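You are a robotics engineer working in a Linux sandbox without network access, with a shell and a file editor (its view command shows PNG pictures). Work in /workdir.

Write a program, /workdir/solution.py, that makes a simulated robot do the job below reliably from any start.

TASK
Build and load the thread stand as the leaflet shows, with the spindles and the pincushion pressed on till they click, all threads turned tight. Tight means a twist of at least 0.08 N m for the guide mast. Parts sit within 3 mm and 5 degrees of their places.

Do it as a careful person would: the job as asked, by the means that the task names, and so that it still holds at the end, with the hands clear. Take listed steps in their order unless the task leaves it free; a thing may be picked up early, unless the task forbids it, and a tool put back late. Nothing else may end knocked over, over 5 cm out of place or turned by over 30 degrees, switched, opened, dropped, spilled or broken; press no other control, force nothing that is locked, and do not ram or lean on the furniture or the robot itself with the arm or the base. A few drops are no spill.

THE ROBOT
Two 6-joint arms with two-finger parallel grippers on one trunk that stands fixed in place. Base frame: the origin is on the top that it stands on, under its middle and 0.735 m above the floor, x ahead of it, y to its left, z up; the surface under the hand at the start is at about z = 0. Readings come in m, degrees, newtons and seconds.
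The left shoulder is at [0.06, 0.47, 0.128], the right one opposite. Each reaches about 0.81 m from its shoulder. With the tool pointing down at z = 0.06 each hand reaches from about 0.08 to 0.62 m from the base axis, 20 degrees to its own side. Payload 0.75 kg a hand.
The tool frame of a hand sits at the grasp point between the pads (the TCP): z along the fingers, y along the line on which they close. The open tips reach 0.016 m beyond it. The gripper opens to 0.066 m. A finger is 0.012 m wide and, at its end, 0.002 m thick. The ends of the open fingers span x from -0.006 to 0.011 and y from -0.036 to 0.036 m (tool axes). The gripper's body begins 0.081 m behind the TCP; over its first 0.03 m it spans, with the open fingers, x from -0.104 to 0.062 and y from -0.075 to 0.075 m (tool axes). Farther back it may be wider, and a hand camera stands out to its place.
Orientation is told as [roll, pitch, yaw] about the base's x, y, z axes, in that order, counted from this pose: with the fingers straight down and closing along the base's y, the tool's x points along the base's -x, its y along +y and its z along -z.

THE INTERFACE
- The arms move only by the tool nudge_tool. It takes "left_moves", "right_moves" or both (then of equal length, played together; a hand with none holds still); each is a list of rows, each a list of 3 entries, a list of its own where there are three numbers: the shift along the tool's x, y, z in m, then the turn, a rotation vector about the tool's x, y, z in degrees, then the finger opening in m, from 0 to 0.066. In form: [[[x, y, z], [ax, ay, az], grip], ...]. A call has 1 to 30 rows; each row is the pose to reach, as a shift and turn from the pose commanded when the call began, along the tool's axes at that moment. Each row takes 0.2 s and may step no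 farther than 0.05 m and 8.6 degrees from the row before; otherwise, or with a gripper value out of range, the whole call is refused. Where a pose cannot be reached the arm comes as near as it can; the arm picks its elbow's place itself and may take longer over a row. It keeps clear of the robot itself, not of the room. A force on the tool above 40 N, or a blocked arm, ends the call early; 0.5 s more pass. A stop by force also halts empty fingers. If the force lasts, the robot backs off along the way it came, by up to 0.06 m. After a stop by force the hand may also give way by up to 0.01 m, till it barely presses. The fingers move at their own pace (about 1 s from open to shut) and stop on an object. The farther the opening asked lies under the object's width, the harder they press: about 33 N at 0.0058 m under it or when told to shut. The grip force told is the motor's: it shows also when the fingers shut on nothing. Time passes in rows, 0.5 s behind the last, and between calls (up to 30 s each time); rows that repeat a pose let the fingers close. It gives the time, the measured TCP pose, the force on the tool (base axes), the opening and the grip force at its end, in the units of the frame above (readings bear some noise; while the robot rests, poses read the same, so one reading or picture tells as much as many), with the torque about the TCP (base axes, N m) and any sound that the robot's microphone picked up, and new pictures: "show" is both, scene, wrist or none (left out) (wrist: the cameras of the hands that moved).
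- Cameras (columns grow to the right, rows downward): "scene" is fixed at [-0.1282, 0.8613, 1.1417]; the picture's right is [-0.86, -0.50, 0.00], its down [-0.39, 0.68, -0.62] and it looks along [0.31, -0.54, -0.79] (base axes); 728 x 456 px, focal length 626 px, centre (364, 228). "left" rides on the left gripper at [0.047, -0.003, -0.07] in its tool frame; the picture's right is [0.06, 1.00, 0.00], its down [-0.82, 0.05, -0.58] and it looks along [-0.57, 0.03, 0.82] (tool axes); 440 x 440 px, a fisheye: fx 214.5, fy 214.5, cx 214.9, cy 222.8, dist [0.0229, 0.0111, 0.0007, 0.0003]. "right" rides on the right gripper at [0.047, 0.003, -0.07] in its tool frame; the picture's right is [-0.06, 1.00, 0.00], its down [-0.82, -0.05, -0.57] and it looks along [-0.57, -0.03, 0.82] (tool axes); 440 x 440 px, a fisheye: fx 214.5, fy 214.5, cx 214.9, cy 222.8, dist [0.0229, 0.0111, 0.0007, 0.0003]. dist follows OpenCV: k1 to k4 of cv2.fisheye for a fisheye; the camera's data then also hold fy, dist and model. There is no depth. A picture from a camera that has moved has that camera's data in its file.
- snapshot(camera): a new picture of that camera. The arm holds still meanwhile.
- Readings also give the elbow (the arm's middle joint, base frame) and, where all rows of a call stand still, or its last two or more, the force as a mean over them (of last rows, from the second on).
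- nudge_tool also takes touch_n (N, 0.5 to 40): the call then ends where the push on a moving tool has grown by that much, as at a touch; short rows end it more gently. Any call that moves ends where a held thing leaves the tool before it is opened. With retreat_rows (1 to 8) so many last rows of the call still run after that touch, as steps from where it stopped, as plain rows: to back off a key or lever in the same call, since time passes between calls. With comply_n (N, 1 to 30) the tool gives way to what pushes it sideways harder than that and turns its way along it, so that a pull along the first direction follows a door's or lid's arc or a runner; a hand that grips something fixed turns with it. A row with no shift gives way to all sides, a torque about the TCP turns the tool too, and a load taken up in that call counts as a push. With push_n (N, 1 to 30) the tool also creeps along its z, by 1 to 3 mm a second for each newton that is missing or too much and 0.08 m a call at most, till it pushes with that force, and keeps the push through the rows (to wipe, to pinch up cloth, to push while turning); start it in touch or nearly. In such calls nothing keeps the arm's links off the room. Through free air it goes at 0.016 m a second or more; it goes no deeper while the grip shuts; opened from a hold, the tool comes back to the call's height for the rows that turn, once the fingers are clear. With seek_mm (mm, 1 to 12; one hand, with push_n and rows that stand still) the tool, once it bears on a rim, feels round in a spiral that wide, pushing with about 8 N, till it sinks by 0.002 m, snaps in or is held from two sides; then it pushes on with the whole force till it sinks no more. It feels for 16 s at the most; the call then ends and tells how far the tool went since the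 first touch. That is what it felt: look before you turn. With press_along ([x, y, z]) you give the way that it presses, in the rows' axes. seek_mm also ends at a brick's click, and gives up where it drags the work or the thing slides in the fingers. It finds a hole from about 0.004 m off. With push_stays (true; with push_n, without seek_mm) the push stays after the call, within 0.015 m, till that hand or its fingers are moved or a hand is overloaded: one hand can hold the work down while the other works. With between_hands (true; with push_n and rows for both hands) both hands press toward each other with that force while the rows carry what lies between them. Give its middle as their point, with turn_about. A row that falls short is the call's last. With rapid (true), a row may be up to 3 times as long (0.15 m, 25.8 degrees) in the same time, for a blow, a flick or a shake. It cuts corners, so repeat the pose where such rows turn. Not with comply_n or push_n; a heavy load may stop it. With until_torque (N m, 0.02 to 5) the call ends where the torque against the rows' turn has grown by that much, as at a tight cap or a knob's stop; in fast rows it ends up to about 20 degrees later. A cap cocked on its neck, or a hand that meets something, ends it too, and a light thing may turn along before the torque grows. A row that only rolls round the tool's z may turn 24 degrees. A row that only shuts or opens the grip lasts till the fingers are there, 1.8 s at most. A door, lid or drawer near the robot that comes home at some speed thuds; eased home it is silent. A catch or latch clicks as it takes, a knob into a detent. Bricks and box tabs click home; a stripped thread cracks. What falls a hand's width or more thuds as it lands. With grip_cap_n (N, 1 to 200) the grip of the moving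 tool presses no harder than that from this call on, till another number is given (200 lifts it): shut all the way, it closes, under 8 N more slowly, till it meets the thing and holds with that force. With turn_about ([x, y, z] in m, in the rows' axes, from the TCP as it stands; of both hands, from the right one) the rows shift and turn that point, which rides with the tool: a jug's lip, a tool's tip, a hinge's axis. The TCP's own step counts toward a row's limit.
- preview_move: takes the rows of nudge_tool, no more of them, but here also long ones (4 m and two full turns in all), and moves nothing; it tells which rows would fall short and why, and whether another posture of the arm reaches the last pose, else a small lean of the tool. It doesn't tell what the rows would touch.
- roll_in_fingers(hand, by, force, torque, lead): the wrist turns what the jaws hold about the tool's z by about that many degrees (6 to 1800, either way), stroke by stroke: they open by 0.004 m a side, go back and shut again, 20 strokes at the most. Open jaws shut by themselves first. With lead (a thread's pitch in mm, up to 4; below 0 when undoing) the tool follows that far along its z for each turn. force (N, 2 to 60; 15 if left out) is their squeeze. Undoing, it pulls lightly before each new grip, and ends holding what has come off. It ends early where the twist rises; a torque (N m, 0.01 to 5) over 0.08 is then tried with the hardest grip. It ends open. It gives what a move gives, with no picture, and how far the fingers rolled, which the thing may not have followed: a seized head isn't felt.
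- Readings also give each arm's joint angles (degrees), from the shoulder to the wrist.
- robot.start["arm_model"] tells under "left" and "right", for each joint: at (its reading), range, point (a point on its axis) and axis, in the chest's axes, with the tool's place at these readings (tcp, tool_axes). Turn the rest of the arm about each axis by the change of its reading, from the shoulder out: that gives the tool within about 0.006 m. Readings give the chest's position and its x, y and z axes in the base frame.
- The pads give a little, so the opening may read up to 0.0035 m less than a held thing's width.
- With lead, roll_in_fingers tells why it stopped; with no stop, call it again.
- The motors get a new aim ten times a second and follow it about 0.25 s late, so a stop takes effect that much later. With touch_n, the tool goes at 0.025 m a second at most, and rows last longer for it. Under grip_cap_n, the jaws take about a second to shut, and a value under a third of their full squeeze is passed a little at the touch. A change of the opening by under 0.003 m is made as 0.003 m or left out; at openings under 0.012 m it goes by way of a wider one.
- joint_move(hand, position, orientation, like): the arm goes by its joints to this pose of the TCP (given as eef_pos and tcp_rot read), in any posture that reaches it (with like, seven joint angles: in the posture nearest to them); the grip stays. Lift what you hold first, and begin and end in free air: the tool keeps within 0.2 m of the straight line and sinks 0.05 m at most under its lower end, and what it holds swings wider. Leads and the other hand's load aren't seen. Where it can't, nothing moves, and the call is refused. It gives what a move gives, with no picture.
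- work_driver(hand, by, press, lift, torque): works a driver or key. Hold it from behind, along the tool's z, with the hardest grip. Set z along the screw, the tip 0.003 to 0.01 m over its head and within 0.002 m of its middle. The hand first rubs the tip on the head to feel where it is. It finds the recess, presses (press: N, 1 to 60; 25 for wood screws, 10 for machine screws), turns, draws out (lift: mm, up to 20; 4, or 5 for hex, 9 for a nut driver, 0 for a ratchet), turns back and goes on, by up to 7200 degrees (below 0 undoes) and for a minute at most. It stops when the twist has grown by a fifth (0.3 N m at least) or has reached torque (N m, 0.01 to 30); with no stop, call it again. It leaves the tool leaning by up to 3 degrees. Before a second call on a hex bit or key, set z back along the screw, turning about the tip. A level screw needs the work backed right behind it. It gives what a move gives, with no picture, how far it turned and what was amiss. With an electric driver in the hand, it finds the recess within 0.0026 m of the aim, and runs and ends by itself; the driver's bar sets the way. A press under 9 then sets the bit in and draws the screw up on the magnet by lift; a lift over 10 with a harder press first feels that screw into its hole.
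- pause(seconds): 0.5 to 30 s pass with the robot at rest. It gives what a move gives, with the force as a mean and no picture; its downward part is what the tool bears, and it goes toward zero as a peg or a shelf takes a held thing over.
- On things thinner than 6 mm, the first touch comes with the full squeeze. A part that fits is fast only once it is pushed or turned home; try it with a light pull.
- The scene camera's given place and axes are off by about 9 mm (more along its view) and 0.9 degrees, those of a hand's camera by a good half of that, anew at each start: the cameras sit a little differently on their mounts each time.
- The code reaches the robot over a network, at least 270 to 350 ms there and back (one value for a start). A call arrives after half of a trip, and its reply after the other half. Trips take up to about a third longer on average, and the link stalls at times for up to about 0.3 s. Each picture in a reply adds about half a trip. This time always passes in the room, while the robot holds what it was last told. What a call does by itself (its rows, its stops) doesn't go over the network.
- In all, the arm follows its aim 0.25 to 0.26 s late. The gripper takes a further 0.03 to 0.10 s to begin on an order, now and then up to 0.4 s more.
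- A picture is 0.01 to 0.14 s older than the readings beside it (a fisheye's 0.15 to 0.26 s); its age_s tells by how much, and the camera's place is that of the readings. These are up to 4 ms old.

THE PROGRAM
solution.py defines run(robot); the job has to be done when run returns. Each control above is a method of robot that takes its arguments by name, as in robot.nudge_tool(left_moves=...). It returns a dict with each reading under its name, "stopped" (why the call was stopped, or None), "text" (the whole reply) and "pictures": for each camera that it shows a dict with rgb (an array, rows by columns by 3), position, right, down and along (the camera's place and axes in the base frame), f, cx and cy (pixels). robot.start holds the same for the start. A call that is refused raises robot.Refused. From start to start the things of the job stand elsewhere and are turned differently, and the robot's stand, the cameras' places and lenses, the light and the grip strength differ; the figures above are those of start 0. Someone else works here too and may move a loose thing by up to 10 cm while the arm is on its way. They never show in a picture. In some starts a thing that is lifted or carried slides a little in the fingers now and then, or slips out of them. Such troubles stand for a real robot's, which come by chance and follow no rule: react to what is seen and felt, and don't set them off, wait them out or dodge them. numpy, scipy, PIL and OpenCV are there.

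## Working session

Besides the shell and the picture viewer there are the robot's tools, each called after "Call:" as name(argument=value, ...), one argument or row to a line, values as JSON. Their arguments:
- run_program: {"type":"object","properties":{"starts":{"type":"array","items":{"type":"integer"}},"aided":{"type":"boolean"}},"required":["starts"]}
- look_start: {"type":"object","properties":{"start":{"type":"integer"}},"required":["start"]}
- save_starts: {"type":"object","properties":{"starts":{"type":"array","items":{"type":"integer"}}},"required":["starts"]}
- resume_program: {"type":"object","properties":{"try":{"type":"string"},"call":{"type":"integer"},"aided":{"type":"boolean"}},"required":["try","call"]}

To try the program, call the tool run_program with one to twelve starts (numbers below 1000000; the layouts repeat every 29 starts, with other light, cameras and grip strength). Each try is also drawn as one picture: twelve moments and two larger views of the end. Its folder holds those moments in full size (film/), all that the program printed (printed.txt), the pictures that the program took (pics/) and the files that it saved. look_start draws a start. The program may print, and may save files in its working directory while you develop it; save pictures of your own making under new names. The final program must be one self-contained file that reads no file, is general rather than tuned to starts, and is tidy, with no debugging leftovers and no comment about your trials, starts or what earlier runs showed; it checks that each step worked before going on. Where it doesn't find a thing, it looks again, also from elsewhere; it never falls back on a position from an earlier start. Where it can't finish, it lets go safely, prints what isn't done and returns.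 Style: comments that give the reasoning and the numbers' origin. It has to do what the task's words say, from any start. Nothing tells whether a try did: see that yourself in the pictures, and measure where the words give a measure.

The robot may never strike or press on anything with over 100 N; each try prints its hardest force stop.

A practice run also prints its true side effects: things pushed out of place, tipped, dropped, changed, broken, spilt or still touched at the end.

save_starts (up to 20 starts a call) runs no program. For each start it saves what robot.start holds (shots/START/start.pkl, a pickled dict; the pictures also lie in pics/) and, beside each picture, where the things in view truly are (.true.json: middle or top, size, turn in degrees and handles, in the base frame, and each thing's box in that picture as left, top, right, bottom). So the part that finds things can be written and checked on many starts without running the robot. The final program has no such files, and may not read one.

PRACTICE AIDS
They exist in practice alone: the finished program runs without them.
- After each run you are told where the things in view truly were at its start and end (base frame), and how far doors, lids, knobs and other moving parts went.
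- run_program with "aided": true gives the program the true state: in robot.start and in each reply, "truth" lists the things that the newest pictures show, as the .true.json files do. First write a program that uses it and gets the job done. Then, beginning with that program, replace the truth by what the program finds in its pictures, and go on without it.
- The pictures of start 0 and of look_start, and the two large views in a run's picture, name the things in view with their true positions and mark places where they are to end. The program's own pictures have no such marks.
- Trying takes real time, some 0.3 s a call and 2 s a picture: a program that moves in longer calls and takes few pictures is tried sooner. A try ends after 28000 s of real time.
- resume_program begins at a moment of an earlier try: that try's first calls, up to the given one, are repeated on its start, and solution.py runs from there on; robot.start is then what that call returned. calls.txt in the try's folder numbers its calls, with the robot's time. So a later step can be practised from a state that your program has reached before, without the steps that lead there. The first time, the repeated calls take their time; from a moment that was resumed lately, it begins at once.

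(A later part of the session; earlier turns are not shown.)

```bash
cd /workdir && cat src/p6_finding.py
```

```text
# ----------------------------------------------------------------------------
# Finding things. Where the pictures, laid out on a level plane, agree on a
# part's colour, its outline is tried in each way in which it can lie.
# ----------------------------------------------------------------------------
CELL = 0.0025
TABLE = np.stack(np.meshgrid(np.arange(0.05, 0.8, CELL), np.arange(-0.6, 0.65, CELL), indexing="ij"), -1)


def from_above(views, height, feature):
    """The mean of feature(view), a picture, over the views, as laid out on a level plane.
    A view counts the more, the nearer it is. Gives also the sum of the weights."""
    points = np.dstack([TABLE, np.full(TABLE.shape[:2], height)])
    total, weights = 0, 1e-3
    for view in views:
        pixels = view.pixels(points).astype(np.float32)
        weight = view.shows(pixels) * (0.3 / np.linalg.norm(points - view.camera[:3, 3], axis=-1)) ** 2
        total = total + weight * cv2.remap(np.float32(feature(view)), pixels, None, cv2.INTER_LINEAR)
        weights = weights + weight
    return total / weights, weights


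def best_rectangle(image, half, rim, yaws):
    """x, y and yaw of the rectangle in which the image stands out most from a rim round it."""
    size = int((norm(half) + 2 * rim) / CELL)
    grid = CELL * np.mgrid[-size:size + 1, -size:size + 1].transpose(1, 2, 0)
    found = []
    for yaw in yaws:
        beyond = (abs(grid @ about_z(yaw)[:2, :2]) - half).max(-1)
        inner, outer = (-rim < beyond) & (beyond < 0), (0 < beyond) & (beyond < rim)
        score = cv2.filter2D(image, -1, inner / inner.sum() - outer / outer.sum(),
                             borderType=cv2.BORDER_REPLICATE)
        found.append((score.max(), *TABLE.reshape(-1, 2)[score.argmax()], yaw))
    return np.array(max(found)[1:])


def logarithm(view):
    return np.log(cv2.GaussianBlur(np.float32(view.rgb), (0, 0), 0.7) + 6)


def darkness(view):
    level = logarithm(view).mean(2)
    return np.clip(np.percentile(level[view.free > 0], 90) - level, 0, 0.6)


def plate_tint(view):
    tint = logarithm(view) @ [-1, 0.5, 0.5]
    return np.clip(tint - np.median(tint[view.free > 0]), -0.05, 0.25)


def likeness(rgb, colour):
    """From 0 to 1 for each white-balanced pixel: how much it is of this colour."""
    red, green, blue = np.moveaxis(rgb, -1, 0)
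    tone = (red - green + 1j * (blue - (red + green) / 2)) / ((red + green + blue) / 3 + 8) / colour.tone
    return np.clip(abs(tone) / 0.3 - 1, 0, 1) * np.exp(-0.5 * (np.angle(tone) / colour.spread) ** 2)


def spots(view, size, operation):
    """How much darker (black hat) or brighter (top hat) than round about the things are that
    are narrower than size px in every direction; edges and stripes don't count."""
    level, line = logarithm(view).min(2), np.eye(size, dtype=np.uint8)
    lines = np.ones((1, size), np.uint8), np.ones((size, 1), np.uint8), line, line[::-1].copy()
    return np.min([cv2.morphologyEx(level, operation, line) for line in lines], 0)


def evidence(kind, view):
    if kind.colours:
        rgb = cv2.GaussianBlur(np.float32(view.rgb / view.white), (0, 0), 0.8)
        return np.max([likeness(rgb, colour) for colour in kind.colours], 0)
    # A white holder is bright on the mat; on the white table, only its dark bore gives it away.
    amid_white = cv2.erode(darkness(view), np.ones((13, 13))) < 0.3
    bore = cv2.dilate(spots(view, 13, cv2.MORPH_BLACKHAT) * amid_white, np.ones((5, 5)))
    return 3 * (np.clip(bore - 0.1, 0, 0.3) + np.clip(spots(view, 35, cv2.MORPH_TOPHAT) - 0.3, 0, 0.1))


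def masked(view, things):
    """A copy of the view without what these things cover."""
    view = copy.copy(view)
    view.free = view.free.copy()
    for thing in things:
        view.cover(thing.points)
    return view


def views_of(point, views, things, count=4):
    """The nearest views that show a point, without what stands before it."""
    found = []
    for view in sorted(views, key=lambda view: norm(view.camera[:3, 3] - point)):
        eye = view.camera[:3, 3]
        if len(found) < count and view.shows(view.pixels(point)):
            ray = np.linspace(point, eye, 40)[1:]
            found.append(masked(view, [thing for thing in things if thing.kind not in (PLATE, EASEL)
                                       and 0 < thing.distance(ray).argmin() and thing.distance(ray).min() < 0.15]))
    return found


def colour_match(kind, views, where):
    """How well the side of a part that faces the cameras shows its colours, from 0 to 1.
    Of two colours, the second begins 10.5 mm above the foot, as on the pincushion."""
    matches = []
    for view in views:
        toward = unit(apply(inverse(where), view.camera[:3, 3]) - kind.middle)
        probes = kind.skin[:, None] + np.linspace(0.003, 2 * kind.radius, 8)[:, None] * toward
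        points = kind.skin[kind.distance(probes).min(1) > 0.001]
        pixels = view.pixels(apply(where, points - 0.15 * (points - kind.middle)))
        rgb = view.colours(pixels) / view.white
        matches.append(np.where(points[:, 2] < 0.0105, likeness(rgb, kind.colours[0]),
                                likeness(rgb, kind.colours[-1]))[view.shows(pixels)])
    return np.concatenate(matches).sum() / (sum(map(len, matches)) + 1)


def fit_pose(kind, views, where, shift, rise, tilt, spin=0.0):
    """The part's pose near a guess that is so uncertain, and its merit from 0 to 1: the
    share of its edges that is found, lessened if its colour is missing."""
    if not views:
        return where, 0.0
    spread, middle = np.r_[shift, shift, rise, tilt, tilt, spin], apply(where, kind.middle)
    cameras = [inverse(view.camera) for view in views]

    def part_at(z):
        step = spread * z[:6]
        return pose(middle + step[:3], where[:3, :3] @ turn(step[3:])) @ pose(-kind.middle)

    def place(z):
        # Each picture may be off by about a pixel against the others.
        part, slips = part_at(z), 0.2 * DEG * z[6:].reshape(-1, 2)
        return [pose(rotation=turn([*slip, 0])) @ camera @ part for slip, camera in zip(slips, cameras)]

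    fit = fit_outlines([(view, kind.outline) for view in views], place, 6 + 2 * len(views))
    # A few edge points, or a pose far from the guess, prove little.
    merit = fit.found.sum() / (fit.seen.sum() + 12) - 0.01 * max(0, fit.z[:6] @ fit.z[:6] - 8)
    if kind.colours:
        match = colour_match(kind, views, part_at(fit.z))
        if DEBUG: DEBUG(kind.name, 'tilt %.0f edges %.2f colour %.2f' % (angle_between(part_at(fit.z)[:3, 2], UP) / DEG, merit, match))
        merit *= min(1.0, 0.3 + match)
    return part_at(fit.z), merit


def easel_pose(views, mat):
    """The easel stands 0.03 m behind the mat and leans back by 30 degrees. The dark panel
    of its leaflet lies 0.05 m up the slope and 0.1 m to the right of the middle."""
    slope = mat @ pose((0, MAT_HALF[1] + 0.029, -MAT_TOP), turn(-30 * DEG * EX))
    along = np.arange(-0.15, 0.35, 0.004)
    points = apply(slope, np.stack(np.broadcast_arrays(along[:, None], 0, np.linspace(0.03, 0.07, 5)), -1))
    total, count = 0, 0.3
    for view in views:
        pixels = view.pixels(points).astype(np.float32)
        total = total + view.shows(pixels) * cv2.remap(darkness(view), pixels, None, cv2.INTER_LINEAR)
        count = count + view.shows(pixels)
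    panel = along[gaussian_filter1d((total / count).mean(1), 10).argmax()]
    return slope @ pose((panel - 0.1, 0, 0))


SURE = 0.45  # a merit that wrong places stay well under
DEBUG = None


class Scene:
    """What is known to be on the table, apart from what the hands hold."""

    def __init__(self, calibration):
        self.calibration = calibration
        self.plate = Thing(PLATE, None)
        self.things = [Thing(POST, np.eye(4))] + [Thing(FOOT, pose(shoulder * [1, 1, 0])) for shoulder in SHOULDER.values()]

    @property
    def mat(self):
        return self.calibration.frame("mat")

    def all(self, kind):
        return [thing for thing in self.things if thing.kind is kind]

    def loose(self, kind):
        return [thing for thing in self.all(kind) if thing.carrier is not self.plate]

    def without(self, *left_out):
        return [thing for thing in self.things if thing not in left_out]

    def forget(self, thing):
        self.things = [other for other in self.things if thing not in (other, other.carrier)]

    def update(self):
        """Move the plate to where the filter has it, and all things along with their carriers."""
        self.plate.pose = self.calibration.frame("plate")
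        for thing in self.things:
            if thing.carrier is not None:
                thing.pose = thing.carrier.pose @ thing.seat

    def ground(self, points):
        """The height of the mat, or of the bare table, under points."""
        return MAT_TOP * (abs(apply(inverse(self.mat), points)[..., :2]) < MAT_HALF).all(-1)

    def on_table(self, points):
        """How far points are from the table's nearest edge."""
        return (TABLE_HALF - abs(apply(inverse(self.mat), points)[..., :2])).min(-1)

    def off_walls(self, points):
        """How far points are from the walls, which stand along the table's right and far edges."""
        return (TABLE_HALF - apply(inverse(self.mat), points)[..., :2]).min(-1)

    def levels(self, kind):
        """What a part can lie on: each a frame in its top face and its half sizes."""
        blocks = [(thing.pose, thing.kind.solids[0].half) for thing in self.all(PLATE) + self.all(RACK) if kind is not RACK]
        return [(self.mat, MAT_HALF)] + [(shifted(where, 2 * half[2] * UP), half[:2]) for where, half in blocks]

    def rested(self, kind, xy, rotation):
        """The pose of a part so turned, with its middle over xy, let down till it touches."""
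        where = pose((*xy, 0), rotation) @ pose(-kind.middle)
        points = apply(where, kind.points)
        floor = np.max([top[2, 3] * (abs(apply(inverse(top), points)[:, :2]) < half).all(1)
                        for top, half in self.levels(kind)], 0)
        return shifted(where, (floor - points[:, 2]).max() * UP)

    def lying(self, kind, xy, yaw=0.0):
        """The ways in which a part can lie at a place, the likeliest first: each a pose, how
        uncertain its tilt is, and a handicap for the freedom that this gives the fit."""
        flat = self.rested(kind, xy, about_z(yaw))
        yield flat, 0.5 * DEG, 0.0
        for (top, half), axis in itertools.product(self.levels(kind), (0, 1)):
            local = apply(inverse(top) @ flat, kind.points)
            sign = np.sign(local[:, axis].mean())
            beyond = sign * local[:, axis] - half[axis]
            if beyond.min() < 0.005 and beyond.mean() > -0.006 and abs(local[:, 1 - axis]).min() < half[1 - axis]:
                # With its middle past an edge, it tips over that edge till its far side lands.
                for reach in beyond.max() + np.array([-0.003, 0.003]):
                    slope = np.arcsin(min(0.7, MAT_TOP / max(reach, MM)))
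                    tipped = turn(slope * sign * np.cross(UP, top[:3, axis])) @ about_z(yaw)
                    yield self.rested(kind, xy, tipped), 0.2 * slope + DEG, 0.03
        for tilt in kind.rests:
            for heading in np.arange(0, 2 * np.pi, np.pi / 6) if tilt < 3 else [0]:
                yield self.rested(kind, xy, about_z(heading) @ about_y(tilt)), (9 if tilt < 3 else 2) * DEG, 0.06

    def identify(self, kind, views, xy, shift, yaw=0.0, last=None):
        """The best of the ways in which a part can lie near xy, or lay when last seen: (merit, pose)."""
        best, spin = (-1.0, None), 0 if kind.round else 2 * DEG
        guesses = list(self.lying(kind, xy, yaw))
        if last is not None and angle_between(last[:3, 2], UP) > 2 * DEG:
            guesses.insert(0, (self.rested(kind, xy, last[:3, :3]), 2 * DEG, 0.01))
        for guess, tilt, handicap in guesses:
            if best[0] < 0.85 - 2 * handicap:
                where, merit = fit_pose(kind, views, guess, shift, 0.0007 + 0.02 * tilt, tilt, spin)
                if not handicap:  # it stands flat, which tells its height and tilt better than a picture
                    where = self.rested(kind, apply(where, kind.middle)[:2], about_z(yaw_of(where)))
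                best = max(best, (merit - handicap, where), key=lambda entry: entry[0])
        return best

    def find(self, kind, views, count=1):
        """The best few places, as (merit, pose), for parts of a kind that are not known yet."""
        height = 0.034 if kind is HOLDER else MAT_TOP + kind.middle[2]
        known = [thing for thing in self.things if thing.kind not in (PLATE, POST, FOOT)]
        votes, weights = from_above([masked(view, known) for view in views], height,
                                    lambda view: evidence(kind, view))
        votes *= weights / (weights + 0.3)
        if not kind.round:
            *xy, yaw = best_rectangle(votes, kind.solids[0].half[:2], 0.02, DEG * np.arange(0, 180, 3))
            return [self.identify(kind, views_of(np.r_[xy, height], views, known), xy, 0.005, yaw)]
        inner, outer = (cv2.GaussianBlur(votes, (0, 0), part * kind.radius / CELL) for part in (0.28, 1.0))
        points = np.dstack([TABLE, np.full(votes.shape, 0.04)])
        votes = (inner - outer) * (self.on_table(points) > 0.025)
        for thing in self.things:
            votes[thing.distance(points) < 0.2 * kind.radius] = 0
        found = []
        while len(found) < count + 3 and sum(merit > SURE for merit, _ in found) < count and votes.max() > 0.1:
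            xy = TABLE.reshape(-1, 2)[votes.argmax()]
            merit, where = self.identify(kind, views_of(np.r_[xy, height], views, known, 3), xy, 0.3 * kind.radius)
            if DEBUG: DEBUG('==', kind.name, xy / MM, votes.max(), merit)
            votes[np.linalg.norm(TABLE - xy, axis=-1) < 1.7 * kind.radius] = 0
            if all(norm(apply(where, kind.middle) - apply(other, kind.middle)) > 0.02 for _, other in found):
                found.append((merit, where))
        return sorted(found, key=lambda entry: -entry[0])[:count]

    def find_plate(self, views):
        """Start the filter's plate afresh from its tint; the wooden peg tells its ends apart."""
        x, y, yaw = best_rectangle(from_above(views, MAT_TOP + PLATE_TOP, plate_tint)[0],
                                   PLATE_HALF, 0.02, DEG * np.arange(0, 180, 4))
        warmth = from_above(views, MAT_TOP + PLATE_TOP + 0.005, lambda view: evidence(CUSHION, view))[0]
        pegs = [apply(flat_pose(x, y, yaw + half_turn), PEG)[:2] for half_turn in (0, np.pi)]
        yaw += np.pi * np.argmax([warmth[np.linalg.norm(TABLE - peg, axis=-1) < 0.012].max(initial=0) for peg in pegs])
        self.calibration.doubt("plate", 0.006, 0.04, (x, y, wrap(yaw)))
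```

```bash
cd /workdir && cat src/p7_planning.py
```

```text
# ----------------------------------------------------------------------------
# Planning: which poses suit an arm, and how far the hand keeps from things.
# ----------------------------------------------------------------------------
HAND_BODY = np.vstack([solid.points(0.018) for solid in HAND.solids[:-1]])
# A finger's cross-section at some z: x from and to, y (outward from the pad's face) from and to.
FINGER_SECTIONS = np.array([(-72, -20, 20, 5, 29), (-55, -27, 29, 5, 29), (-40, -22, 24, 4, 26), (16, -3, 9, 0, 2)])
FINGER = MM * np.array([(x, y, z) for z in (16, 12, 7, 1, -6, -14, -23, -33, -44, -55, -68)
                        for section in [[np.interp(z, FINGER_SECTIONS[:, 0], c) for c in FINGER_SECTIONS.T[1:]]]
                        for x in np.linspace(*section[:2], 3 if z > 0 else 5) for y in section[2:]])
PAD = np.array([0.003, 0.0, 0.011])  # where the pads hold: in their middle, 5 mm from their ends
LOOSE_TOP = 0.095  # over the tallest loose part, a cone on the mat
NEAR = 0.04  # what is farther off than this is of no concern
Bulk = namedtuple("Bulk", "points margins")


def bulk(opening=None, load=None):
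    """Points on the hand, with its fingers if an opening is given, and on what it holds.
    Their margins allow for the gaps between them and for the errors of calibration."""
    parts = [(HAND_BODY, np.full(len(HAND_BODY), 0.008))]
    if opening is not None:
        parts += [((FINGER + opening / 2 * EY) * [1, side, 1], 0.002 + 0.04 * (0.016 - FINGER[:, 2])) for side in (1, -1)]
    if load is not None:
        parts += [(apply(load.in_hand, load.kind.points), np.full(len(load.kind.points), 0.003))]
    return Bulk(*map(np.concatenate, zip(*parts)))


def placed(tools, body):
    """The points of a bulk at each of these tool poses."""
    tools = np.asarray(tools)
    return body.points @ tools[:, :3, :3].transpose(0, 2, 1) + tools[:, None, :3, 3]


def lowest(tools, body):
    return placed(tools, body)[..., 2].min(1)


def clearance(scene, tools, body, things):
    """For each tool pose, how far the hand stays from the things and from the ground."""
    points = placed(tools, body)
    margins = np.broadcast_to(body.margins, points.shape[:2])
    # A fingertip may all but graze the ground or the plate, so a gap to them counts fourfold.
    level_margins = 2.2 * (margins - 0.002)
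    gaps = np.minimum(4 * (points[..., 2] - scene.ground(points) - level_margins), NEAR)
    gaps = np.minimum(gaps, scene.off_walls(points) - margins)
    for thing in things:
        corners = thing.points
        low, high = corners.min(0) - NEAR, corners.max(0) + NEAR
        near = points[..., 2] < high[2]
        near[near] = ((points[near] > low) & (points[near] < high)).all(1)
        local = apply(inverse(thing.pose), points[near])
        for solid in thing.kind.solids if len(local) else ():
            distance = solid.distance(local)
            gap = 4 * (distance - level_margins[near]) if solid is PLATE.solids[0] else distance - margins[near]
            gaps[near] = np.minimum(gaps[near], gap)
    return gaps.min(1)


# From the shoulder to the wrist. The stretched arm has 0.606 m, but the nearer it comes to that,
# the farther the play of its joints throws the tool.
FINE_SPAN, FULL_SPAN = 0.572, 0.59
# Farther back than this, the right upper arm meets the wall behind it.
SHOULDER_LIMIT = {"left": -35 * DEG, "right": -12 * DEG}


def strain(hand, tool, limit=FULL_SPAN):
    """How ill a pose suits the arm: 0 at best, about 1 near a limit, infinite beyond it."""
    span = norm(tool[:3, 3] - HAND_LENGTH * tool[:3, 2] - SHOULDER[hand])
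    if span > limit:
        return np.inf
    _, shoulder, _, roll, pitch, spin = joints_for(hand, tool) / DEG
    if shoulder * DEG < SHOULDER_LIMIT[hand] or not 22 < pitch < 119 or abs(spin) > 165 or abs(roll) > 100:
        return np.inf
    return ((max(0, span - 0.5) / 0.065) ** 2 + (max(0, 45 - pitch) / 25) ** 2 + (min(0, shoulder + 5) / 30) ** 2
            + 0.5 * (roll / 80) ** 2 + 0.3 * (spin / 165) ** 2)


def crowding(gap):
    """The cost of a clearance: 0 from 12 mm on, infinite under 0."""
    return np.where(gap < 0, np.inf, 2 * np.maximum(0, 1 - gap / 0.012) ** 2)


def holding(height, lean, pad=PAD):
    """The tool's pose in the frame of a part that it holds at this height and lean."""
    return pose(height * UP, tool_axes(0, lean)) @ pose(-pad)


def best_station(scene, hand, tools, opening, rise, things, thing=None, limit=FULL_SPAN):
    """Of these tool poses, the one that the hand can best come down to from rise m above,
    as (cost, index). Only the hand's body has to keep off the thing that it is about."""
    costs = np.array([strain(hand, tool, limit) if tool[2, 2] < -0.45 else np.inf for tool in tools])
    for index in np.flatnonzero(np.isfinite(costs)):
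        lean = angle_between(tools[index][:3, 2], -UP)
        costs[index] += 0.3 * strain(hand, shifted(tools[index], rise * UP)) + (lean / (50 * DEG)) ** 2
    gaps = np.full(len(tools), NEAR)
    for height in np.linspace(0, rise, int(rise / 0.035) + 2):
        live = np.flatnonzero(np.isfinite(costs) & (gaps >= 0))
        if len(live):
            raised = pose(height * UP) @ np.asarray(tools)[live]
            gaps[live] = np.minimum(gaps[live], clearance(scene, raised, bulk(opening), things))
            if thing is not None and height == 0:
                gaps[live] = np.minimum(gaps[live], clearance(scene, raised, bulk(), [thing]))
    costs += crowding(gaps)
    return costs.min(), int(costs.argmin())


def within_reach(hand, tool):
    """The pose, drawn toward the shoulder or pushed from it as far as the arm needs, or None."""
    outward = unit((tool[:3, 3] - SHOULDER[hand]) * [1, 1, 0])
    trials = (shifted(tool, shift * outward) for shift in sorted(np.linspace(-0.2, 0.2, 21), key=abs))
    return next((trial for trial in trials if strain(hand, trial) < np.inf), None)


def swing(hand, a, b):
    """Rows from a to b along which every joint turns evenly."""
    first, last = joints_for(hand, a), joints_for(hand, b)
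    rough = [forward(hand, q) for q in np.linspace(first, last, 9)]
    twists = np.array([to_twist(inverse(p) @ q) for p, q in zip(rough, rough[1:])])
    count = 8 * max(np.linalg.norm(twists[:, :3], axis=1).max() / ROW_SHIFT,
                    np.linalg.norm(twists[:, 3:], axis=1).max() / ROW_TURN)
    return [forward(hand, q) for q in np.linspace(first, last, int(count) + 2)[1:-1]] + [b]


def route(scene, arm, goal, things):
    """Rows to a pose in free air: up, across and down. They keep 0.03 m from all things where
    they can, as the arm cuts corners, and over the cones' height, as things may have been moved."""
    start, body = arm.tool, bulk(max(arm.grip, arm.width), arm.load)
    allowed = min(0.005, clearance(scene, [start, goal], body, things).min() - 0.002)

    def cost_of(path):
        gaps = clearance(scene, path, body, things)
        return 0.02 * len(path) + (np.maximum(0, 1 - gaps / 0.03) ** 2).sum() if gaps.min() >= allowed else np.inf

    def way_out(end, height, shifts):
        """The best straight way from an end of the route up to a height: (cost, its upper end)."""
        if end[2, 3] >= height and len(shifts) == 1:
            return 0.0, end
        tops = [within_reach(arm.hand, shifted(end, [*shift, max(0, height - end[2, 3])])) for shift in shifts]
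        return min(((cost_of(between(end, top, 0.02)), top) for top in tops if top is not None),
                   key=lambda option: option[0], default=(np.inf, None))

    best = (np.inf, None)
    slanted = [0.08 * about_z(angle)[:2, 0] for angle in DEG * np.arange(0, 360, 45)]
    for shifts in ([(0, 0)], slanted):
        for height in np.arange(min(start[2, 3], goal[2, 3]), 0.42, 0.035) if best[0] > 5 else ():
            (rising, up), (sinking, over) = way_out(start, height, shifts), way_out(goal, height, shifts)
            if rising + sinking < best[0]:
                across = swing(arm.hand, up, over)
                cost = rising + sinking + cost_of(across) + 0.3 * np.clip((LOOSE_TOP - lowest(across, body)) / 0.03, 0, 1).sum()
                if cost < best[0]:
                    best = cost, (between(start, up, 0.02, ROW_TURN) + [up] if up is not start else []) + across + (
                        [over] + between(over, goal, 0.015, ROW_TURN) if over is not goal else [])
    if best[1] is None:
        raise Trouble(f"the {arm.hand} hand has no free way")
    return best[1]


def viewpoint(scene, hand, point, earlier):
    """A pose from which the hand sees a point well and from elsewhere than the earlier views,
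    as (cost, pose). It stays over the cones' height."""
    tools = [pose(point, tool_axes(yaw, lean)) @ pose((aside, 0, -distance))
             for yaw in DEG * np.arange(0, 360, 20) for lean in DEG * np.array([-40, -20, 0, 20])
             for distance in (0.14, 0.2) for aside in (0.0, 0.07)]
    tools = [tool for tool in tools if strain(hand, tool) < np.inf]
    if not tools:
        return np.inf, None
    eyes = (tools @ scene.calibration.camera_in_tool(hand))[:, :3, 3]
    rays = np.linspace(point + 0.04 * unit(eyes - point), eyes, 30, axis=1)
    costs = (np.array([0.5 * strain(hand, tool) for tool in tools]) + 5 * np.linalg.norm(eyes - point, axis=1)
             + 3 * (1 - unit(eyes - point)[:, 2])
             + crowding(np.minimum(clearance(scene, tools, bulk(OPEN), scene.things) - 0.015,
                                   lowest(tools, bulk(OPEN)) - LOOSE_TOP)))
    for thing in scene.things:
        costs += thing.distance(rays).min(1) < 0.012
    for view in earlier:
        costs += 2 * np.maximum(0, 1 - np.linalg.norm(eyes - view.camera[:3, 3], axis=1) / 0.12)
    return costs.min(), tools[costs.argmin()]


def spun(kind, where):
    """The poses of a part that can't be told from this one."""
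    return where @ np.array([pose(rotation=about_z(angle)) for angle in DEG * np.arange(0, 360, 10 if kind.round else 180)])


def turned_like(kind, where, hold, tool):
    """The tool's pose at this hold on a part, spun round it to be most like another pose."""
    rest = where[:3, :3].T @ tool[:3, :3] @ hold[:3, :3].T
    angle = np.arctan2(rest[1, 0] - rest[0, 1], rest[0, 0] + rest[1, 1])
    return where @ pose(rotation=about_z(angle if kind.round else np.pi * round(angle / np.pi))) @ hold


PICK_GAP, RELEASE_GAP = 0.015, 0.009  # by how much the fingers open beyond a part's width
# where: the part's pose; rise: from how high it comes down; limit: of the arm's span there
Goal = namedtuple("Goal", "where rise limit")
Move = namedtuple("Move", "cost hand thing hold goal")
NO_MOVE = Move(np.inf, None, None, None, None)


def pick_rise(thing):
    return 0.053 if thing.kind is MAST else 0.075


def pick_opening(thing):
    across = thing.kind.width if thing.tilt < 50 * DEG else 2 * thing.kind.radius
    return min(OPEN, across + PICK_GAP)


def pick_station(scene, hand, thing, hold):
    tools = spun(thing.kind, thing.pose) @ hold
    cost, index = best_station(scene, hand, tools, pick_opening(thing), pick_rise(thing), scene.without(thing), thing)
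    return cost, tools[index]


def place_station(scene, hand, thing, hold, goal):
    tools = spun(thing.kind, goal.where) @ hold
    cost, index = best_station(scene, hand, tools, thing.kind.width + RELEASE_GAP, goal.rise,
                               scene.without(thing), limit=goal.limit)
    return cost, tools[index]


def holds_of(kind, leans):
    # A mast is screwed on by rolling the wrist, so it has to lie on the wrist's axis.
    return [(3.0 * (kind is MAST and lean != 0), holding(kind.grip, lean * DEG, PAD * [0, 1, 1] if kind is MAST else PAD))
            for lean in leans]


def best_move(scene, thing, goals, penalties=None):
    """The hand, the hold and the goal with which a part is best taken and put down."""
    picks, best = [], NO_MOVE
    leans = range(-50, 51, 10) if thing.tilt < 50 * DEG else range(-150, 151, 5)
    for hand, (cost, hold) in itertools.product(SIDE, holds_of(thing.kind, leans)):
        cost += pick_station(scene, hand, thing, hold)[0]
        picks += [(cost, hand, hold)] * bool(np.isfinite(cost))
    picks.sort(key=lambda pick: pick[0])
    for goal, penalty in zip(goals, penalties or [0] * len(goals)):
        for cost, hand, hold in picks:
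            if cost + penalty < best.cost - 0.3:
                cost += penalty + place_station(scene, hand, thing, hold, goal)[0]
                best = Move(cost, hand, thing, hold, goal) if cost < best.cost else best
    return best


def discomfort(hand, xy):
    """0 in the ring round a shoulder in which its hand works best, 1 at 0.07 m outside of it."""
    return (np.maximum(0, abs(np.linalg.norm(xy - SHOULDER[hand][:2], axis=-1) - 0.39) - 0.09) / 0.07) ** 2


def free_spots(scene, thing, tilt, hands, keep_out):
    """Level places with room round them that these hands reach, as goals and their penalties."""
    kind, others, found = thing.kind, scene.without(thing) + list(keep_out), []
    grid = np.mgrid[0.12:0.53:0.02, -0.44:0.58:0.02].reshape(2, -1).T
    grid = grid[sum(discomfort(hand, grid) for hand in hands) < 6]
    for yaw in DEG * np.arange(0, 360 if tilt else 1 if kind.round else 180, 30 if tilt else 15):
        rotation = about_z(yaw) @ about_y(tilt)
        outline = cv2.convexHull(np.float32((kind.points - kind.middle) @ rotation[:2].T))[:, 0]
        rim = np.vstack([np.linspace(a, b, int(norm(b - a) / 0.02) + 1, False) for a, b in zip(outline, np.roll(outline, 1, 0))])
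        points = np.dstack([grid[:, None] + rim + 0.008 * unit(rim), np.full((len(grid), len(rim)), 0.016)])
        floor = scene.ground(points)
        room = np.min([other.distance(points).min(1) for other in others], 0)
        costs = (sum(discomfort(hand, grid) for hand in hands) + 3 * np.maximum(0, 1 - room / 0.055) ** 2
                 + 1.5 * np.linalg.norm(grid - thing.middle[:2], axis=1) + (floor[:, 0] == 0) * (2 if kind is HOLDER else 0.3))
        usable = (np.ptp(floor, axis=1) == 0) & (room > 0.008) & (scene.on_table(points).min(1) > 0.06)
        found += [(costs[i], grid[i], rotation) for i in np.flatnonzero(usable)]
    chosen = []
    for cost, xy, rotation in sorted(found, key=lambda spot: spot[0]):
        if len(chosen) < 16 and all(norm(xy - other) > 0.03 or other_rotation is not rotation for _, other, other_rotation in chosen):
            chosen.append((cost, xy, rotation))
    return [Goal(scene.rested(kind, xy, rotation), 0.06, FULL_SPAN) for _, xy, rotation in chosen], [cost for cost, _, _ in chosen]


# ----------------------------------------------------------------------------
# Where the base should stand. A mast can be screwed on only with the hand straight
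# down, and only the left hand reaches the rack, so both studs have to be near it.
# ----------------------------------------------------------------------------
MOUNTS = np.array([*STUDS, PEG, *HOLES, *PINS])
PLATE_RIM = Solid(PLATE_HALF / MM, 10, 10).points(0.02)
# What two hands can pinch to slide the base: a place on it, the pads' height and the width.
HANDLES = [(pin, 0.0105, 0.005) for pin in PINS[::2]] + [(stud, 0.0085, 0.006) for stud in STUDS] + [(PEG, 0.0085, 0.008)]
Slide = namedtuple("Slide", "path grips blockers")


def awkwardness(scene, where):
    """Under 1 where the whole job can be done with the base at this pose."""
    reach = np.linalg.norm(apply(where, MOUNTS)[:, :2] - SHOULDER["left"][:2], axis=1)
    inset = (MAT_HALF - abs(apply(inverse(scene.mat) @ where, MOUNTS)[:, :2])).min()
    room = min(thing.distance(apply(where, PLATE_RIM)).min() for thing in scene.all(RACK) + scene.all(EASEL))
    return ((max(0, reach[:2].max() - 0.49) / 0.025) ** 2 + (max(0, reach.max() - 0.52) / 0.04) ** 2
            + (max(0, 0.29 - reach.min()) / 0.05) ** 2 + (max(0, 0.006 - inset) / 0.008) ** 2
            + (max(0, 0.05 - room) / 0.03) ** 2)


def plate_path(start, end, count):
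    turned = wrap(yaw_of(end) - yaw_of(start))
    return [flat_pose(*(start[:2, 3] + part * (end[:2, 3] - start[:2, 3])), yaw_of(start) + part * turned, MAT_TOP)
            for part in np.linspace(0, 1, count)]


def in_the_way(scene, path):
    """The things that the base would touch along a path, or stand too near to at its end."""
    found, back = [], np.array([inverse(where) for where in path])
    for thing in scene.things:
        if thing.kind is not PLATE and thing.carrier is None and norm(thing.middle - path[0][:3, 3]) < 0.7:
            points = thing.points
            points = points[points[:, 2] < 0.06][::2]
            local = np.einsum("pij,nj->pni", back[:, :2, :3], points) + back[:, None, :2, 3]
            gaps = np.linalg.norm(np.maximum(abs(local) - PLATE_HALF, 0), axis=-1).min(1)
            if gaps.min() < min(0.012, gaps[0] - 0.002) or gaps[-1] < 0.025:
                found.append(thing)
    return found


def best_slide(scene):
    """The slide that brings the base to a good place with the least turning and clearing."""
    start, options = scene.plate.pose, []
    for x, y, yaw in itertools.product(np.arange(0.24, 0.42, 0.012), np.arange(0.0, 0.32, 0.016), DEG * np.arange(0, 360, 15)):
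        end, turned = flat_pose(x, y, yaw, MAT_TOP), abs(wrap(yaw - yaw_of(start)))
        if turned < 110 * DEG and np.linalg.norm(apply(end, STUDS)[:, :2] - SHOULDER["left"][:2], axis=1).max() < 0.56:
            options.append((4 * awkwardness(scene, end) + 1.5 * turned + 5 * norm(end[:3, 3] - start[:3, 3]), end))
    ranked = []
    for cost, end in sorted(options, key=lambda option: option[0])[:300]:
        path = plate_path(start, end, 7)
        blockers = in_the_way(scene, path)
        if not any(thing.kind in (RACK, EASEL, POST, FOOT) for thing in blockers):
            ranked.append((cost + sum(1.0 if thing.kind.round else 1.5 for thing in blockers), path, blockers))
    best = (np.inf, None)
    for cost, path, blockers in sorted(ranked, key=lambda option: option[0])[:40]:
        if cost < best[0] - 1.5:
            effort, grips = best_grips(scene, path, scene.without(*blockers))
            best = (cost + effort, Slide(path, grips, blockers)) if cost + effort < best[0] else best
    if best[1] is None:
        raise Trouble("the base can't be slid to where the left hand reaches both studs")
    return best[1]


def best_grips(scene, path, things):
    """For each hand a handle's width and the tool's pose in the plate's frame, such that both
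    can follow the path; with the cost of that."""
    taken = [thing.seat[:2, 3] for thing in things if thing.carrier is scene.plate]
    riding = [thing for thing in things if scene.plate in (thing, thing.carrier)]
    standing, choices = [thing for thing in things if thing not in riding], {}
    for hand in SIDE:
        choices[hand] = []
        for place, height, width in HANDLES:
            if all(norm(place[:2] - xy) > 0.01 for xy in taken):
                holds = [pose(place, about_z(spin)) @ holding(height, lean) for spin in DEG * np.arange(0, 360, 30)
                         for lean in DEG * np.array([-15, 0, 15, 30])]
                costs = np.array([max(strain(hand, where @ hold) for where in path[::3]) + 1 + hold[2, 2] for hold in holds])
                for index in np.argsort(costs)[:6]:
                    if np.isfinite(costs[index]):
                        tools, body = [where @ holds[index] for where in path], bulk(width + PICK_GAP)
                        gap = min(clearance(scene, tools, body, standing).min(), 0.006 + clearance(scene, tools[:1], body, riding)[0])
                        hover = max(strain(hand, shifted(tool, 0.06 * UP)) for tool in tools[::6])
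                        choices[hand].append((costs[index] + crowding(gap) + 0.2 * hover, width, holds[index]))
    best = (np.inf, None)
    for left, right in itertools.product(choices["left"], choices["right"]):
        if left[0] + right[0] < best[0] and hands_apart([where @ left[2] for where in path[::3]], [where @ right[2] for where in path[::3]]):
            best = left[0] + right[0], {"left": left[1:], "right": right[1:]}
    return best


def hands_apart(lefts, rights):
    """The robot stops its hands about 0.15 m apart, and the arms must not cross."""
    for left, right in zip(lefts, rights):
        wrists = apply(left, -HAND_LENGTH * UP) - apply(right, -HAND_LENGTH * UP)
        if (norm(left[:3, 3] - right[:3, 3]) < 0.165 or norm(wrists) < 0.21 or wrists[1] < 0.08
                or Thing(HAND, right).distance(apply(left, HAND_BODY)).min() < 0.045):
            return False
    return True
```

```bash
cd /workdir && cat src/p8_handling.py
```

```text
# ----------------------------------------------------------------------------
# Looking round, taking parts and putting them down.
# ----------------------------------------------------------------------------
# For the left hand, and mirrored for the right: x, y, z in m, yaw and lean in degrees. The
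# first looks lie over all that can stand on the table; the resting hand is out of the other's way.
FIRST_LOOK = (0.27, 0.20, 0.22, 0, 25)
SURVEY = [(0.30, 0.10, 0.22, -40, 0), (0.22, 0.10, 0.21, -70, -10), (0.37, 0.12, 0.21, -15, 10),
          (0.38, 0.30, 0.22, 10, 5), (0.43, 0.43, 0.22, 20, 10), (0.28, 0.36, 0.23, -50, -15)]
REST = (0.34, 0.36, 0.26, 0, 0)
# Where to look, one after the other, for a part that the first looks don't show.
SEARCH_POINTS = [np.array([x, y, 0.02]) for x in (0.2, 0.39, 0.58) for y in (-0.45, -0.25, -0.05, 0.15, 0.33, 0.5)]
# The coloured parts come first, as they can then be left out when the pale ones are sought.
PARTS = {RACK: 1, BAR: 1, CONES[0]: 1, CONES[2]: 1, CUSHION: 1, CONES[1]: 1, BOBBINS[0]: 1, BOBBINS[2]: 1,
         BOBBINS[1]: 1, HOLDER: 3, MAST: 2, SPINDLE: 3}


def posture(hand, x, y, z, yaw, lean):
    return pose((x, SIDE[hand] * y, z), tool_axes(SIDE[hand] * yaw * DEG, lean * DEG))


def play_in_hand(kind):
    """How far a part may sit otherwise in the hand than meant, as a twist about the pads. They fix
    where it is between them, but it can shift along them and swing about the line on which they close."""
    return np.r_[0.002, 0.0003, 0.002, 0.5 * DEG, 3 * DEG, (0.01 if kind.round else 0.5) * DEG]


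class Handler(Rig):
    def __init__(self, robot):
        super().__init__(robot)
        self.scene = Scene(self.calibration)
        self.racked = list(RACK_SLOTS)

    # Moving.

    def other(self, arm):
        return self.arms["left" if arm.hand == "right" else "right"]

    def check(self, arm, stopped=None):
        """Raise if the last move was stopped, or if the load is no longer between the fingers."""
        if arm.load is not None and arm.width < 0.4 * arm.load.kind.width:
            name, arm.load = arm.load.kind.name, None
            raise Trouble(f"the {name} slipped out of the {arm.hand} hand")
        if stopped:
            raise Trouble(f"the {arm.hand} hand was stopped: {stopped}")

    def travel(self, arm, goal):
        things = self.scene.things + [Thing(HAND, self.other(arm).tool)]
        self.check(arm, arm.follow(route(self.scene, arm, goal, things) + [goal]))

    def move(self, arm, goal, step):
        self.check(arm, arm.line(goal, step))

    def rest(self, arm):
        goal = posture(arm.hand, *REST)
        if norm(arm.miss(goal)) > 0.04:
            self.travel(arm, goal)

    def use(self, hand):
        self.rest(self.other(self.arms[hand]))
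        return self.arms[hand]

    # Looking.

    def learn(self, view, names=("mat", "plate")):
        """Let a view improve the calibration; tells whether it shows the plate where it is taken to be."""
        loads = [Thing(arm.load.kind, arm.tool @ arm.load.in_hand) for arm in self.arms.values() if arm.load]
        self.calibration.locate(view)
        clear = masked(view, loads + [thing for thing in self.scene.things if thing.kind not in (PLATE, POST, FOOT)])
        found = self.calibration.learn(clear, names)
        if not found.any() and len(names) > 1:
            self.calibration.learn(clear, ["mat"])
        view.jitter = clear.jitter
        self.calibration.locate(view)
        self.scene.update()
        return found[-1] > 25

    def see(self, arm):
        view = self.look(arm.hand)
        view.shows_plate = self.learn(view)
        return view

    def see_point(self, point, earlier=()):
        """A view of a point by the empty hand that is best placed for it, or None."""
        options = [(*viewpoint(self.scene, hand, point, earlier), hand) for hand, arm in self.arms.items() if not arm.load]
        cost, tool, hand = min(options, key=lambda option: option[0] + 2 * norm(self.arms[option[2]].tool[:3, 3] - point))
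        if not np.isfinite(cost):
            return None
        arm = self.use(hand)
        arm.grip = OPEN
        self.travel(arm, tool)
        return self.see(arm)

    def survey(self):
        """Calibrate both arms, and find the mat, the base and the easel."""
        views = []
        self.move(self.arms["right"], posture("right", *REST), 0.04)
        for hand, arm in self.arms.items():
            for yaw in (0, -25, 25):  # the fingers have to stand out against what lies behind them
                self.move(arm, posture(hand, *FIRST_LOOK) @ pose(rotation=about_z(yaw * DEG)), 0.04)
                fingers = []
                for opening in (0.025, 0.045, OPEN):
                    arm.set_grip(opening)
                    fingers.append(self.look(hand))
                if self.calibration.learn_mount(fingers):
                    break
            views.append(fingers[-1])
            for numbers in SURVEY:
                self.move(arm, posture(hand, *numbers), 0.04)
                views.append(self.look(hand))
            self.move(arm, posture(hand, *REST), 0.04)
        self.orient(views)
        return views

    def orient(self, views):
        guess = best_rectangle(from_above(views, MAT_TOP, darkness)[0], MAT_HALF, 0.05, DEG * np.arange(-99, -80, 3))
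        self.calibration.doubt("mat", 0.02, 0.03, guess)
        if sum(self.learn(view, ["mat"]) for view in views) < len(views) / 2:
            raise Trouble("the mat isn't found")
        # The mat is grey, so it tells each camera's colour cast.
        grid = apply(self.scene.mat, np.mgrid[-1:1:20j, -1:1:20j, 0:1].reshape(3, -1).T * np.r_[MAT_HALF, 0])
        for view in views:
            self.calibration.locate(view)
        for hand, white in self.white.items():
            greys = np.vstack([view.colours(view.pixels(grid))[view.shows(view.pixels(grid))] for view in views if view.hand == hand])
            white[:] = np.median(greys / (greys.mean(1, keepdims=True) + 1e-3), 0)
        self.scene.things += [Thing(EASEL, easel_pose(views, self.scene.mat)), self.scene.plate]
        self.find_plate(views)

    def find_plate(self, views):
        self.scene.find_plate(views)
        self.scene.update()
        if sum(self.learn(view) for view in views) < 2:
            raise Trouble("the base isn't found")
        for view in views:
            self.calibration.locate(view)

    def missing(self, kind):
        return PARTS[kind] - len(self.scene.all(kind)) - sum(bool(arm.load and arm.load.kind is kind) for arm in self.arms.values())

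    def take_stock(self, views):
        """Enter the missing parts that the views show; gives places where others may be."""
        hints = []
        for kind in PARTS:
            for merit, where in self.scene.find(kind, views, self.missing(kind)) if self.missing(kind) > 0 else ():
                thing = Thing(kind, where)
                self.note("found", kind.name, thing.middle / MM, "tilt %.0f merit %.2f" % (thing.tilt / DEG, merit))
                if merit < SURE:
                    hints += [thing.middle] * bool(merit > 0.6 * SURE)
                    continue
                self.scene.things.append(thing)
                for post_kind, x in self.racked if kind is RACK else ():
                    self.scene.things.append(Thing(post_kind, None))
                    self.scene.things[-1].carrier, self.scene.things[-1].seat = thing, pose((x, 0, RACK_FLOOR))
                self.scene.update()
        return hints

    def search(self, views=(), near=None):
        """Look round till all parts are known: first near where one was lost, then at what
        might be one, then all over the table, where the least has been seen first."""
        views, points, tried = list(views), list(SEARCH_POINTS), []
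        hints = self.take_stock(views) if views else [near * [1, 1, 0] + 0.02 * UP] * (near is not None)
        while any(self.missing(kind) > 0 for kind in PARTS) and points:
            hints = [hint for hint in hints if sum(norm(hint - other) < 0.03 for other in tried) < 1]
            if near is None:
                points.sort(key=lambda point: -min([norm((view.camera[:3, 3] - point)[:2]) for view in views], default=0) - point[0] - self.search_bias(point))
            else:
                points.sort(key=lambda point: norm(point - near))
            tried.append(hints[0] if hints and len(tried) < 2 * (len(SEARCH_POINTS) - len(points)) + 3 else points.pop(0))
            view = self.see_point(tried[-1], views)
            if view is not None:
                views.append(view)
                hints = self.take_stock(views)

    def search_bias(self, point):
        """The parts of a kind lie together: the pale ones to the left, the coloured to the right."""
        return 0.5 * any(self.missing(kind) > 0 and (point[1] > 0.1) == (kind in (HOLDER, BAR, RACK)) for kind in PARTS)

    def sight(self, arm, thing):
        """Look at a loose part from where the hand is and correct its pose; raise if it is gone."""
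        view, anchor = self.see(arm), thing.carrier or thing
        if anchor is thing:
            views = views_of(thing.middle, [view], self.scene.without(thing))
        else:
            views = [masked(view, [post for post in self.scene.things if post.carrier is anchor])]
        merit, where = self.scene.identify(anchor.kind, views, anchor.middle[:2], 0.004, yaw_of(anchor.pose), anchor.pose)
        self.note("sight", anchor.kind.name, (apply(where, anchor.kind.middle) - anchor.middle) / MM, "tilt %.0f merit %.2f" % (angle_between(where[:3, 2], UP) / DEG, merit))
        if DEBUG and views: DEBUG("picture", views[0], where, anchor.kind)
        if merit < SURE:
            self.scene.forget(anchor)
            raise Trouble(f"the {anchor.kind.name} is no longer where it was")
        anchor.pose = where
        self.scene.update()

    def sight_load(self, arm, view):
        """Correct the pose of a part in the hand. It is taken to have slid in the fingers only
        if that explains clearly more of its edges."""
        load, pad, view = arm.load, pose(PAD), masked(view, [])
        camera, near = inverse(self.calibration.camera_in_tool(arm.hand)), apply(load.in_hand, load.kind.points)
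        view.cover(apply(view.tool, near[near[:, 2] < PAD[2]]), free=1)  # the fingers lie behind that end
        options = []
        for slide, handicap in ((0.1, 1.0), (2.5, 0.88)):
            factor = np.linalg.cholesky(load.doubt + np.diag(slide * play_in_hand(load.kind)) ** 2)

            def in_hand(z):
                return pad @ from_twist(factor @ z) @ inverse(pad) @ load.in_hand

            fit = fit_outlines([(view, load.kind.outline)], lambda z: [camera @ in_hand(z)], 6)
            options.append((handicap * fit.found[0] / (fit.seen[0] + 1), in_hand(fit.z), factor @ np.linalg.inv(fit.weight) @ factor.T))
        merit, where, doubt = max(options, key=lambda option: option[0])
        self.note("in hand", load.kind.name, to_twist(inverse(pad) @ where @ inverse(load.in_hand) @ pad) * [1e3, 1e3, 1e3, 57, 57, 57], np.array([o[0] for o in options]), fit.seen, "foot", where[:3, 3] / MM)
        if DEBUG: DEBUG("picture", view, view.tool @ where, load.kind)
        if merit > 0.4:
            load.in_hand, load.doubt = where, doubt

    # Taking and putting down.

    def pick(self, move):
        arm, thing, kind = self.use(move.hand), move.thing, move.thing.kind
        tool = pick_station(self.scene, arm.hand, thing, move.hold)[1]
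        arm.grip, rise, planned = pick_opening(thing), pick_rise(thing), tool
        self.travel(arm, shifted(tool, rise * UP))
        for height, step in ((0.022, 0.009), (0.0, 0.004)):
            self.sight(arm, thing)
            tool = turned_like(kind, thing.pose, move.hold, tool)
            if norm(tool[:3, 3] - planned[:3, 3]) > 0.012 or norm(to_twist(inverse(tool) @ planned)[3:]) > 12 * DEG:
                self.move(arm, shifted(planned, rise * UP), 0.012)
                raise Trouble(f"the {kind.name} lies otherwise than it seemed")
            self.move(arm, shifted(tool, height * UP), step)
        miss = arm.miss(tool, PAD)
        if norm(miss[:2]) > 0.0025 or miss[2] < -0.0015:
            self.move(arm, tool, 0.004)
        self.note("pick", kind.name, arm.hand, miss / MM, arm.miss(tool, PAD) / MM, "lean %.0f" % (angle_between(tool[:3, 2], -UP) / DEG))
        if norm(arm.miss(tool, PAD)) < 0.005:
            arm.set_grip(0)
        if not -0.0035 < arm.width - kind.width < 0.004:
            width = arm.width
            self.let_go(arm, pick_opening(thing), rise)
            raise Trouble(f"the fingers met {width / MM:.0f} mm instead of the {kind.name}")
        # The pads have drawn the part to their middle and its axis into their plane.
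        in_hand = inverse(arm.tool) @ thing.pose
        grip = apply(in_hand, apply(move.hold, PAD) * UP)
        rotation = turn_onto(in_hand[:3, 2], in_hand[:3, 2] * [1, 0, 1]) @ in_hand[:3, :3]
        if not kind.round:
            rotation = turn_onto(rotation[:, 1], np.sign(rotation[1, 1]) * EY) @ rotation
        thing.in_hand = pose(grip * [1, 0, 1], rotation) @ pose(-apply(move.hold, PAD) * UP)
        thing.doubt = np.diag(play_in_hand(kind)) ** 2
        if thing.carrier is not None and thing.carrier.kind is RACK:
            self.racked.remove((kind, thing.seat[0, 3]))
        thing.carrier, arm.load = None, thing
        self.scene.forget(thing)
        self.move(arm, shifted(arm.tool, rise * UP), 0.008)
        self.sight_load(arm, self.see(arm))
        return arm

    def let_go(self, arm, opening, rise):
        """Open the fingers where they are and draw the hand up."""
        arm.relax()
        arm.set_grip(opening)
        thing, arm.load = arm.load, None
        if thing is not None:
            thing.pose = arm.tool @ thing.in_hand
            self.scene.things.append(thing)
        self.move(arm, shifted(arm.tool, rise * UP), 0.008)

    def carry(self, arm, goal):
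        """Bring the load over its goal; gives the tool's pose at the goal."""
        cost, tool = place_station(self.scene, arm.hand, arm.load, inverse(arm.load.in_hand), goal)
        if not np.isfinite(cost):
            raise Trouble(f"the {arm.load.kind.name} is held so that it can't be put in its place")
        self.travel(arm, shifted(tool, goal.rise * UP))
        return tool

    def put_down(self, arm, goal):
        thing = arm.load
        tool = self.carry(arm, goal)
        for height, step in ((0.015, 0.009), (-0.0015, 0.003)):
            self.sight_load(arm, self.see(arm))
            where = self.scene.rested(thing.kind, apply(goal.where, thing.kind.middle)[:2], goal.where[:3, :3])
            tool = turned_like(thing.kind, where, inverse(thing.in_hand), tool)
            self.move(arm, shifted(tool, height * UP), step)
        self.note("put down", thing.kind.name, arm.miss(tool) / MM)
        self.let_go(arm, pick_opening(thing), goal.rise)
        thing.pose = self.scene.rested(thing.kind, thing.middle[:2], goal.where[:3, :3])
        self.sight(arm, thing)

    def set_aside(self, thing, hand, keep_out=()):
        """Put a part upright, or nearer to that, where this hand can take it well."""
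        # One that is upside down is first let go a little short of lying on its side.
        move = NO_MOVE
        for tilt in [0.0] * (thing.tilt < 135 * DEG) + [rest + 17 * DEG for rest in thing.kind.rests[:1] if thing.tilt > 50 * DEG]:
            for hands in ({hand}, set(SIDE)) if move is NO_MOVE else ():
                if move.cost > 5:
                    spots = free_spots(self.scene, thing, tilt, hands, keep_out)
                    move = min(move, best_move(self.scene, thing, *spots), key=lambda move: move.cost)
        if move is NO_MOVE:
            raise Trouble(f"no hand can move the {thing.kind.name}")
        self.note("aside", thing.kind.name, move.hand, thing.middle / MM, move.goal.where[:3, 3] / MM, "%.1f" % move.cost)
        self.put_down(self.pick(move), move.goal)

    def note(self, *words):
        self.robot.note(*words)
```

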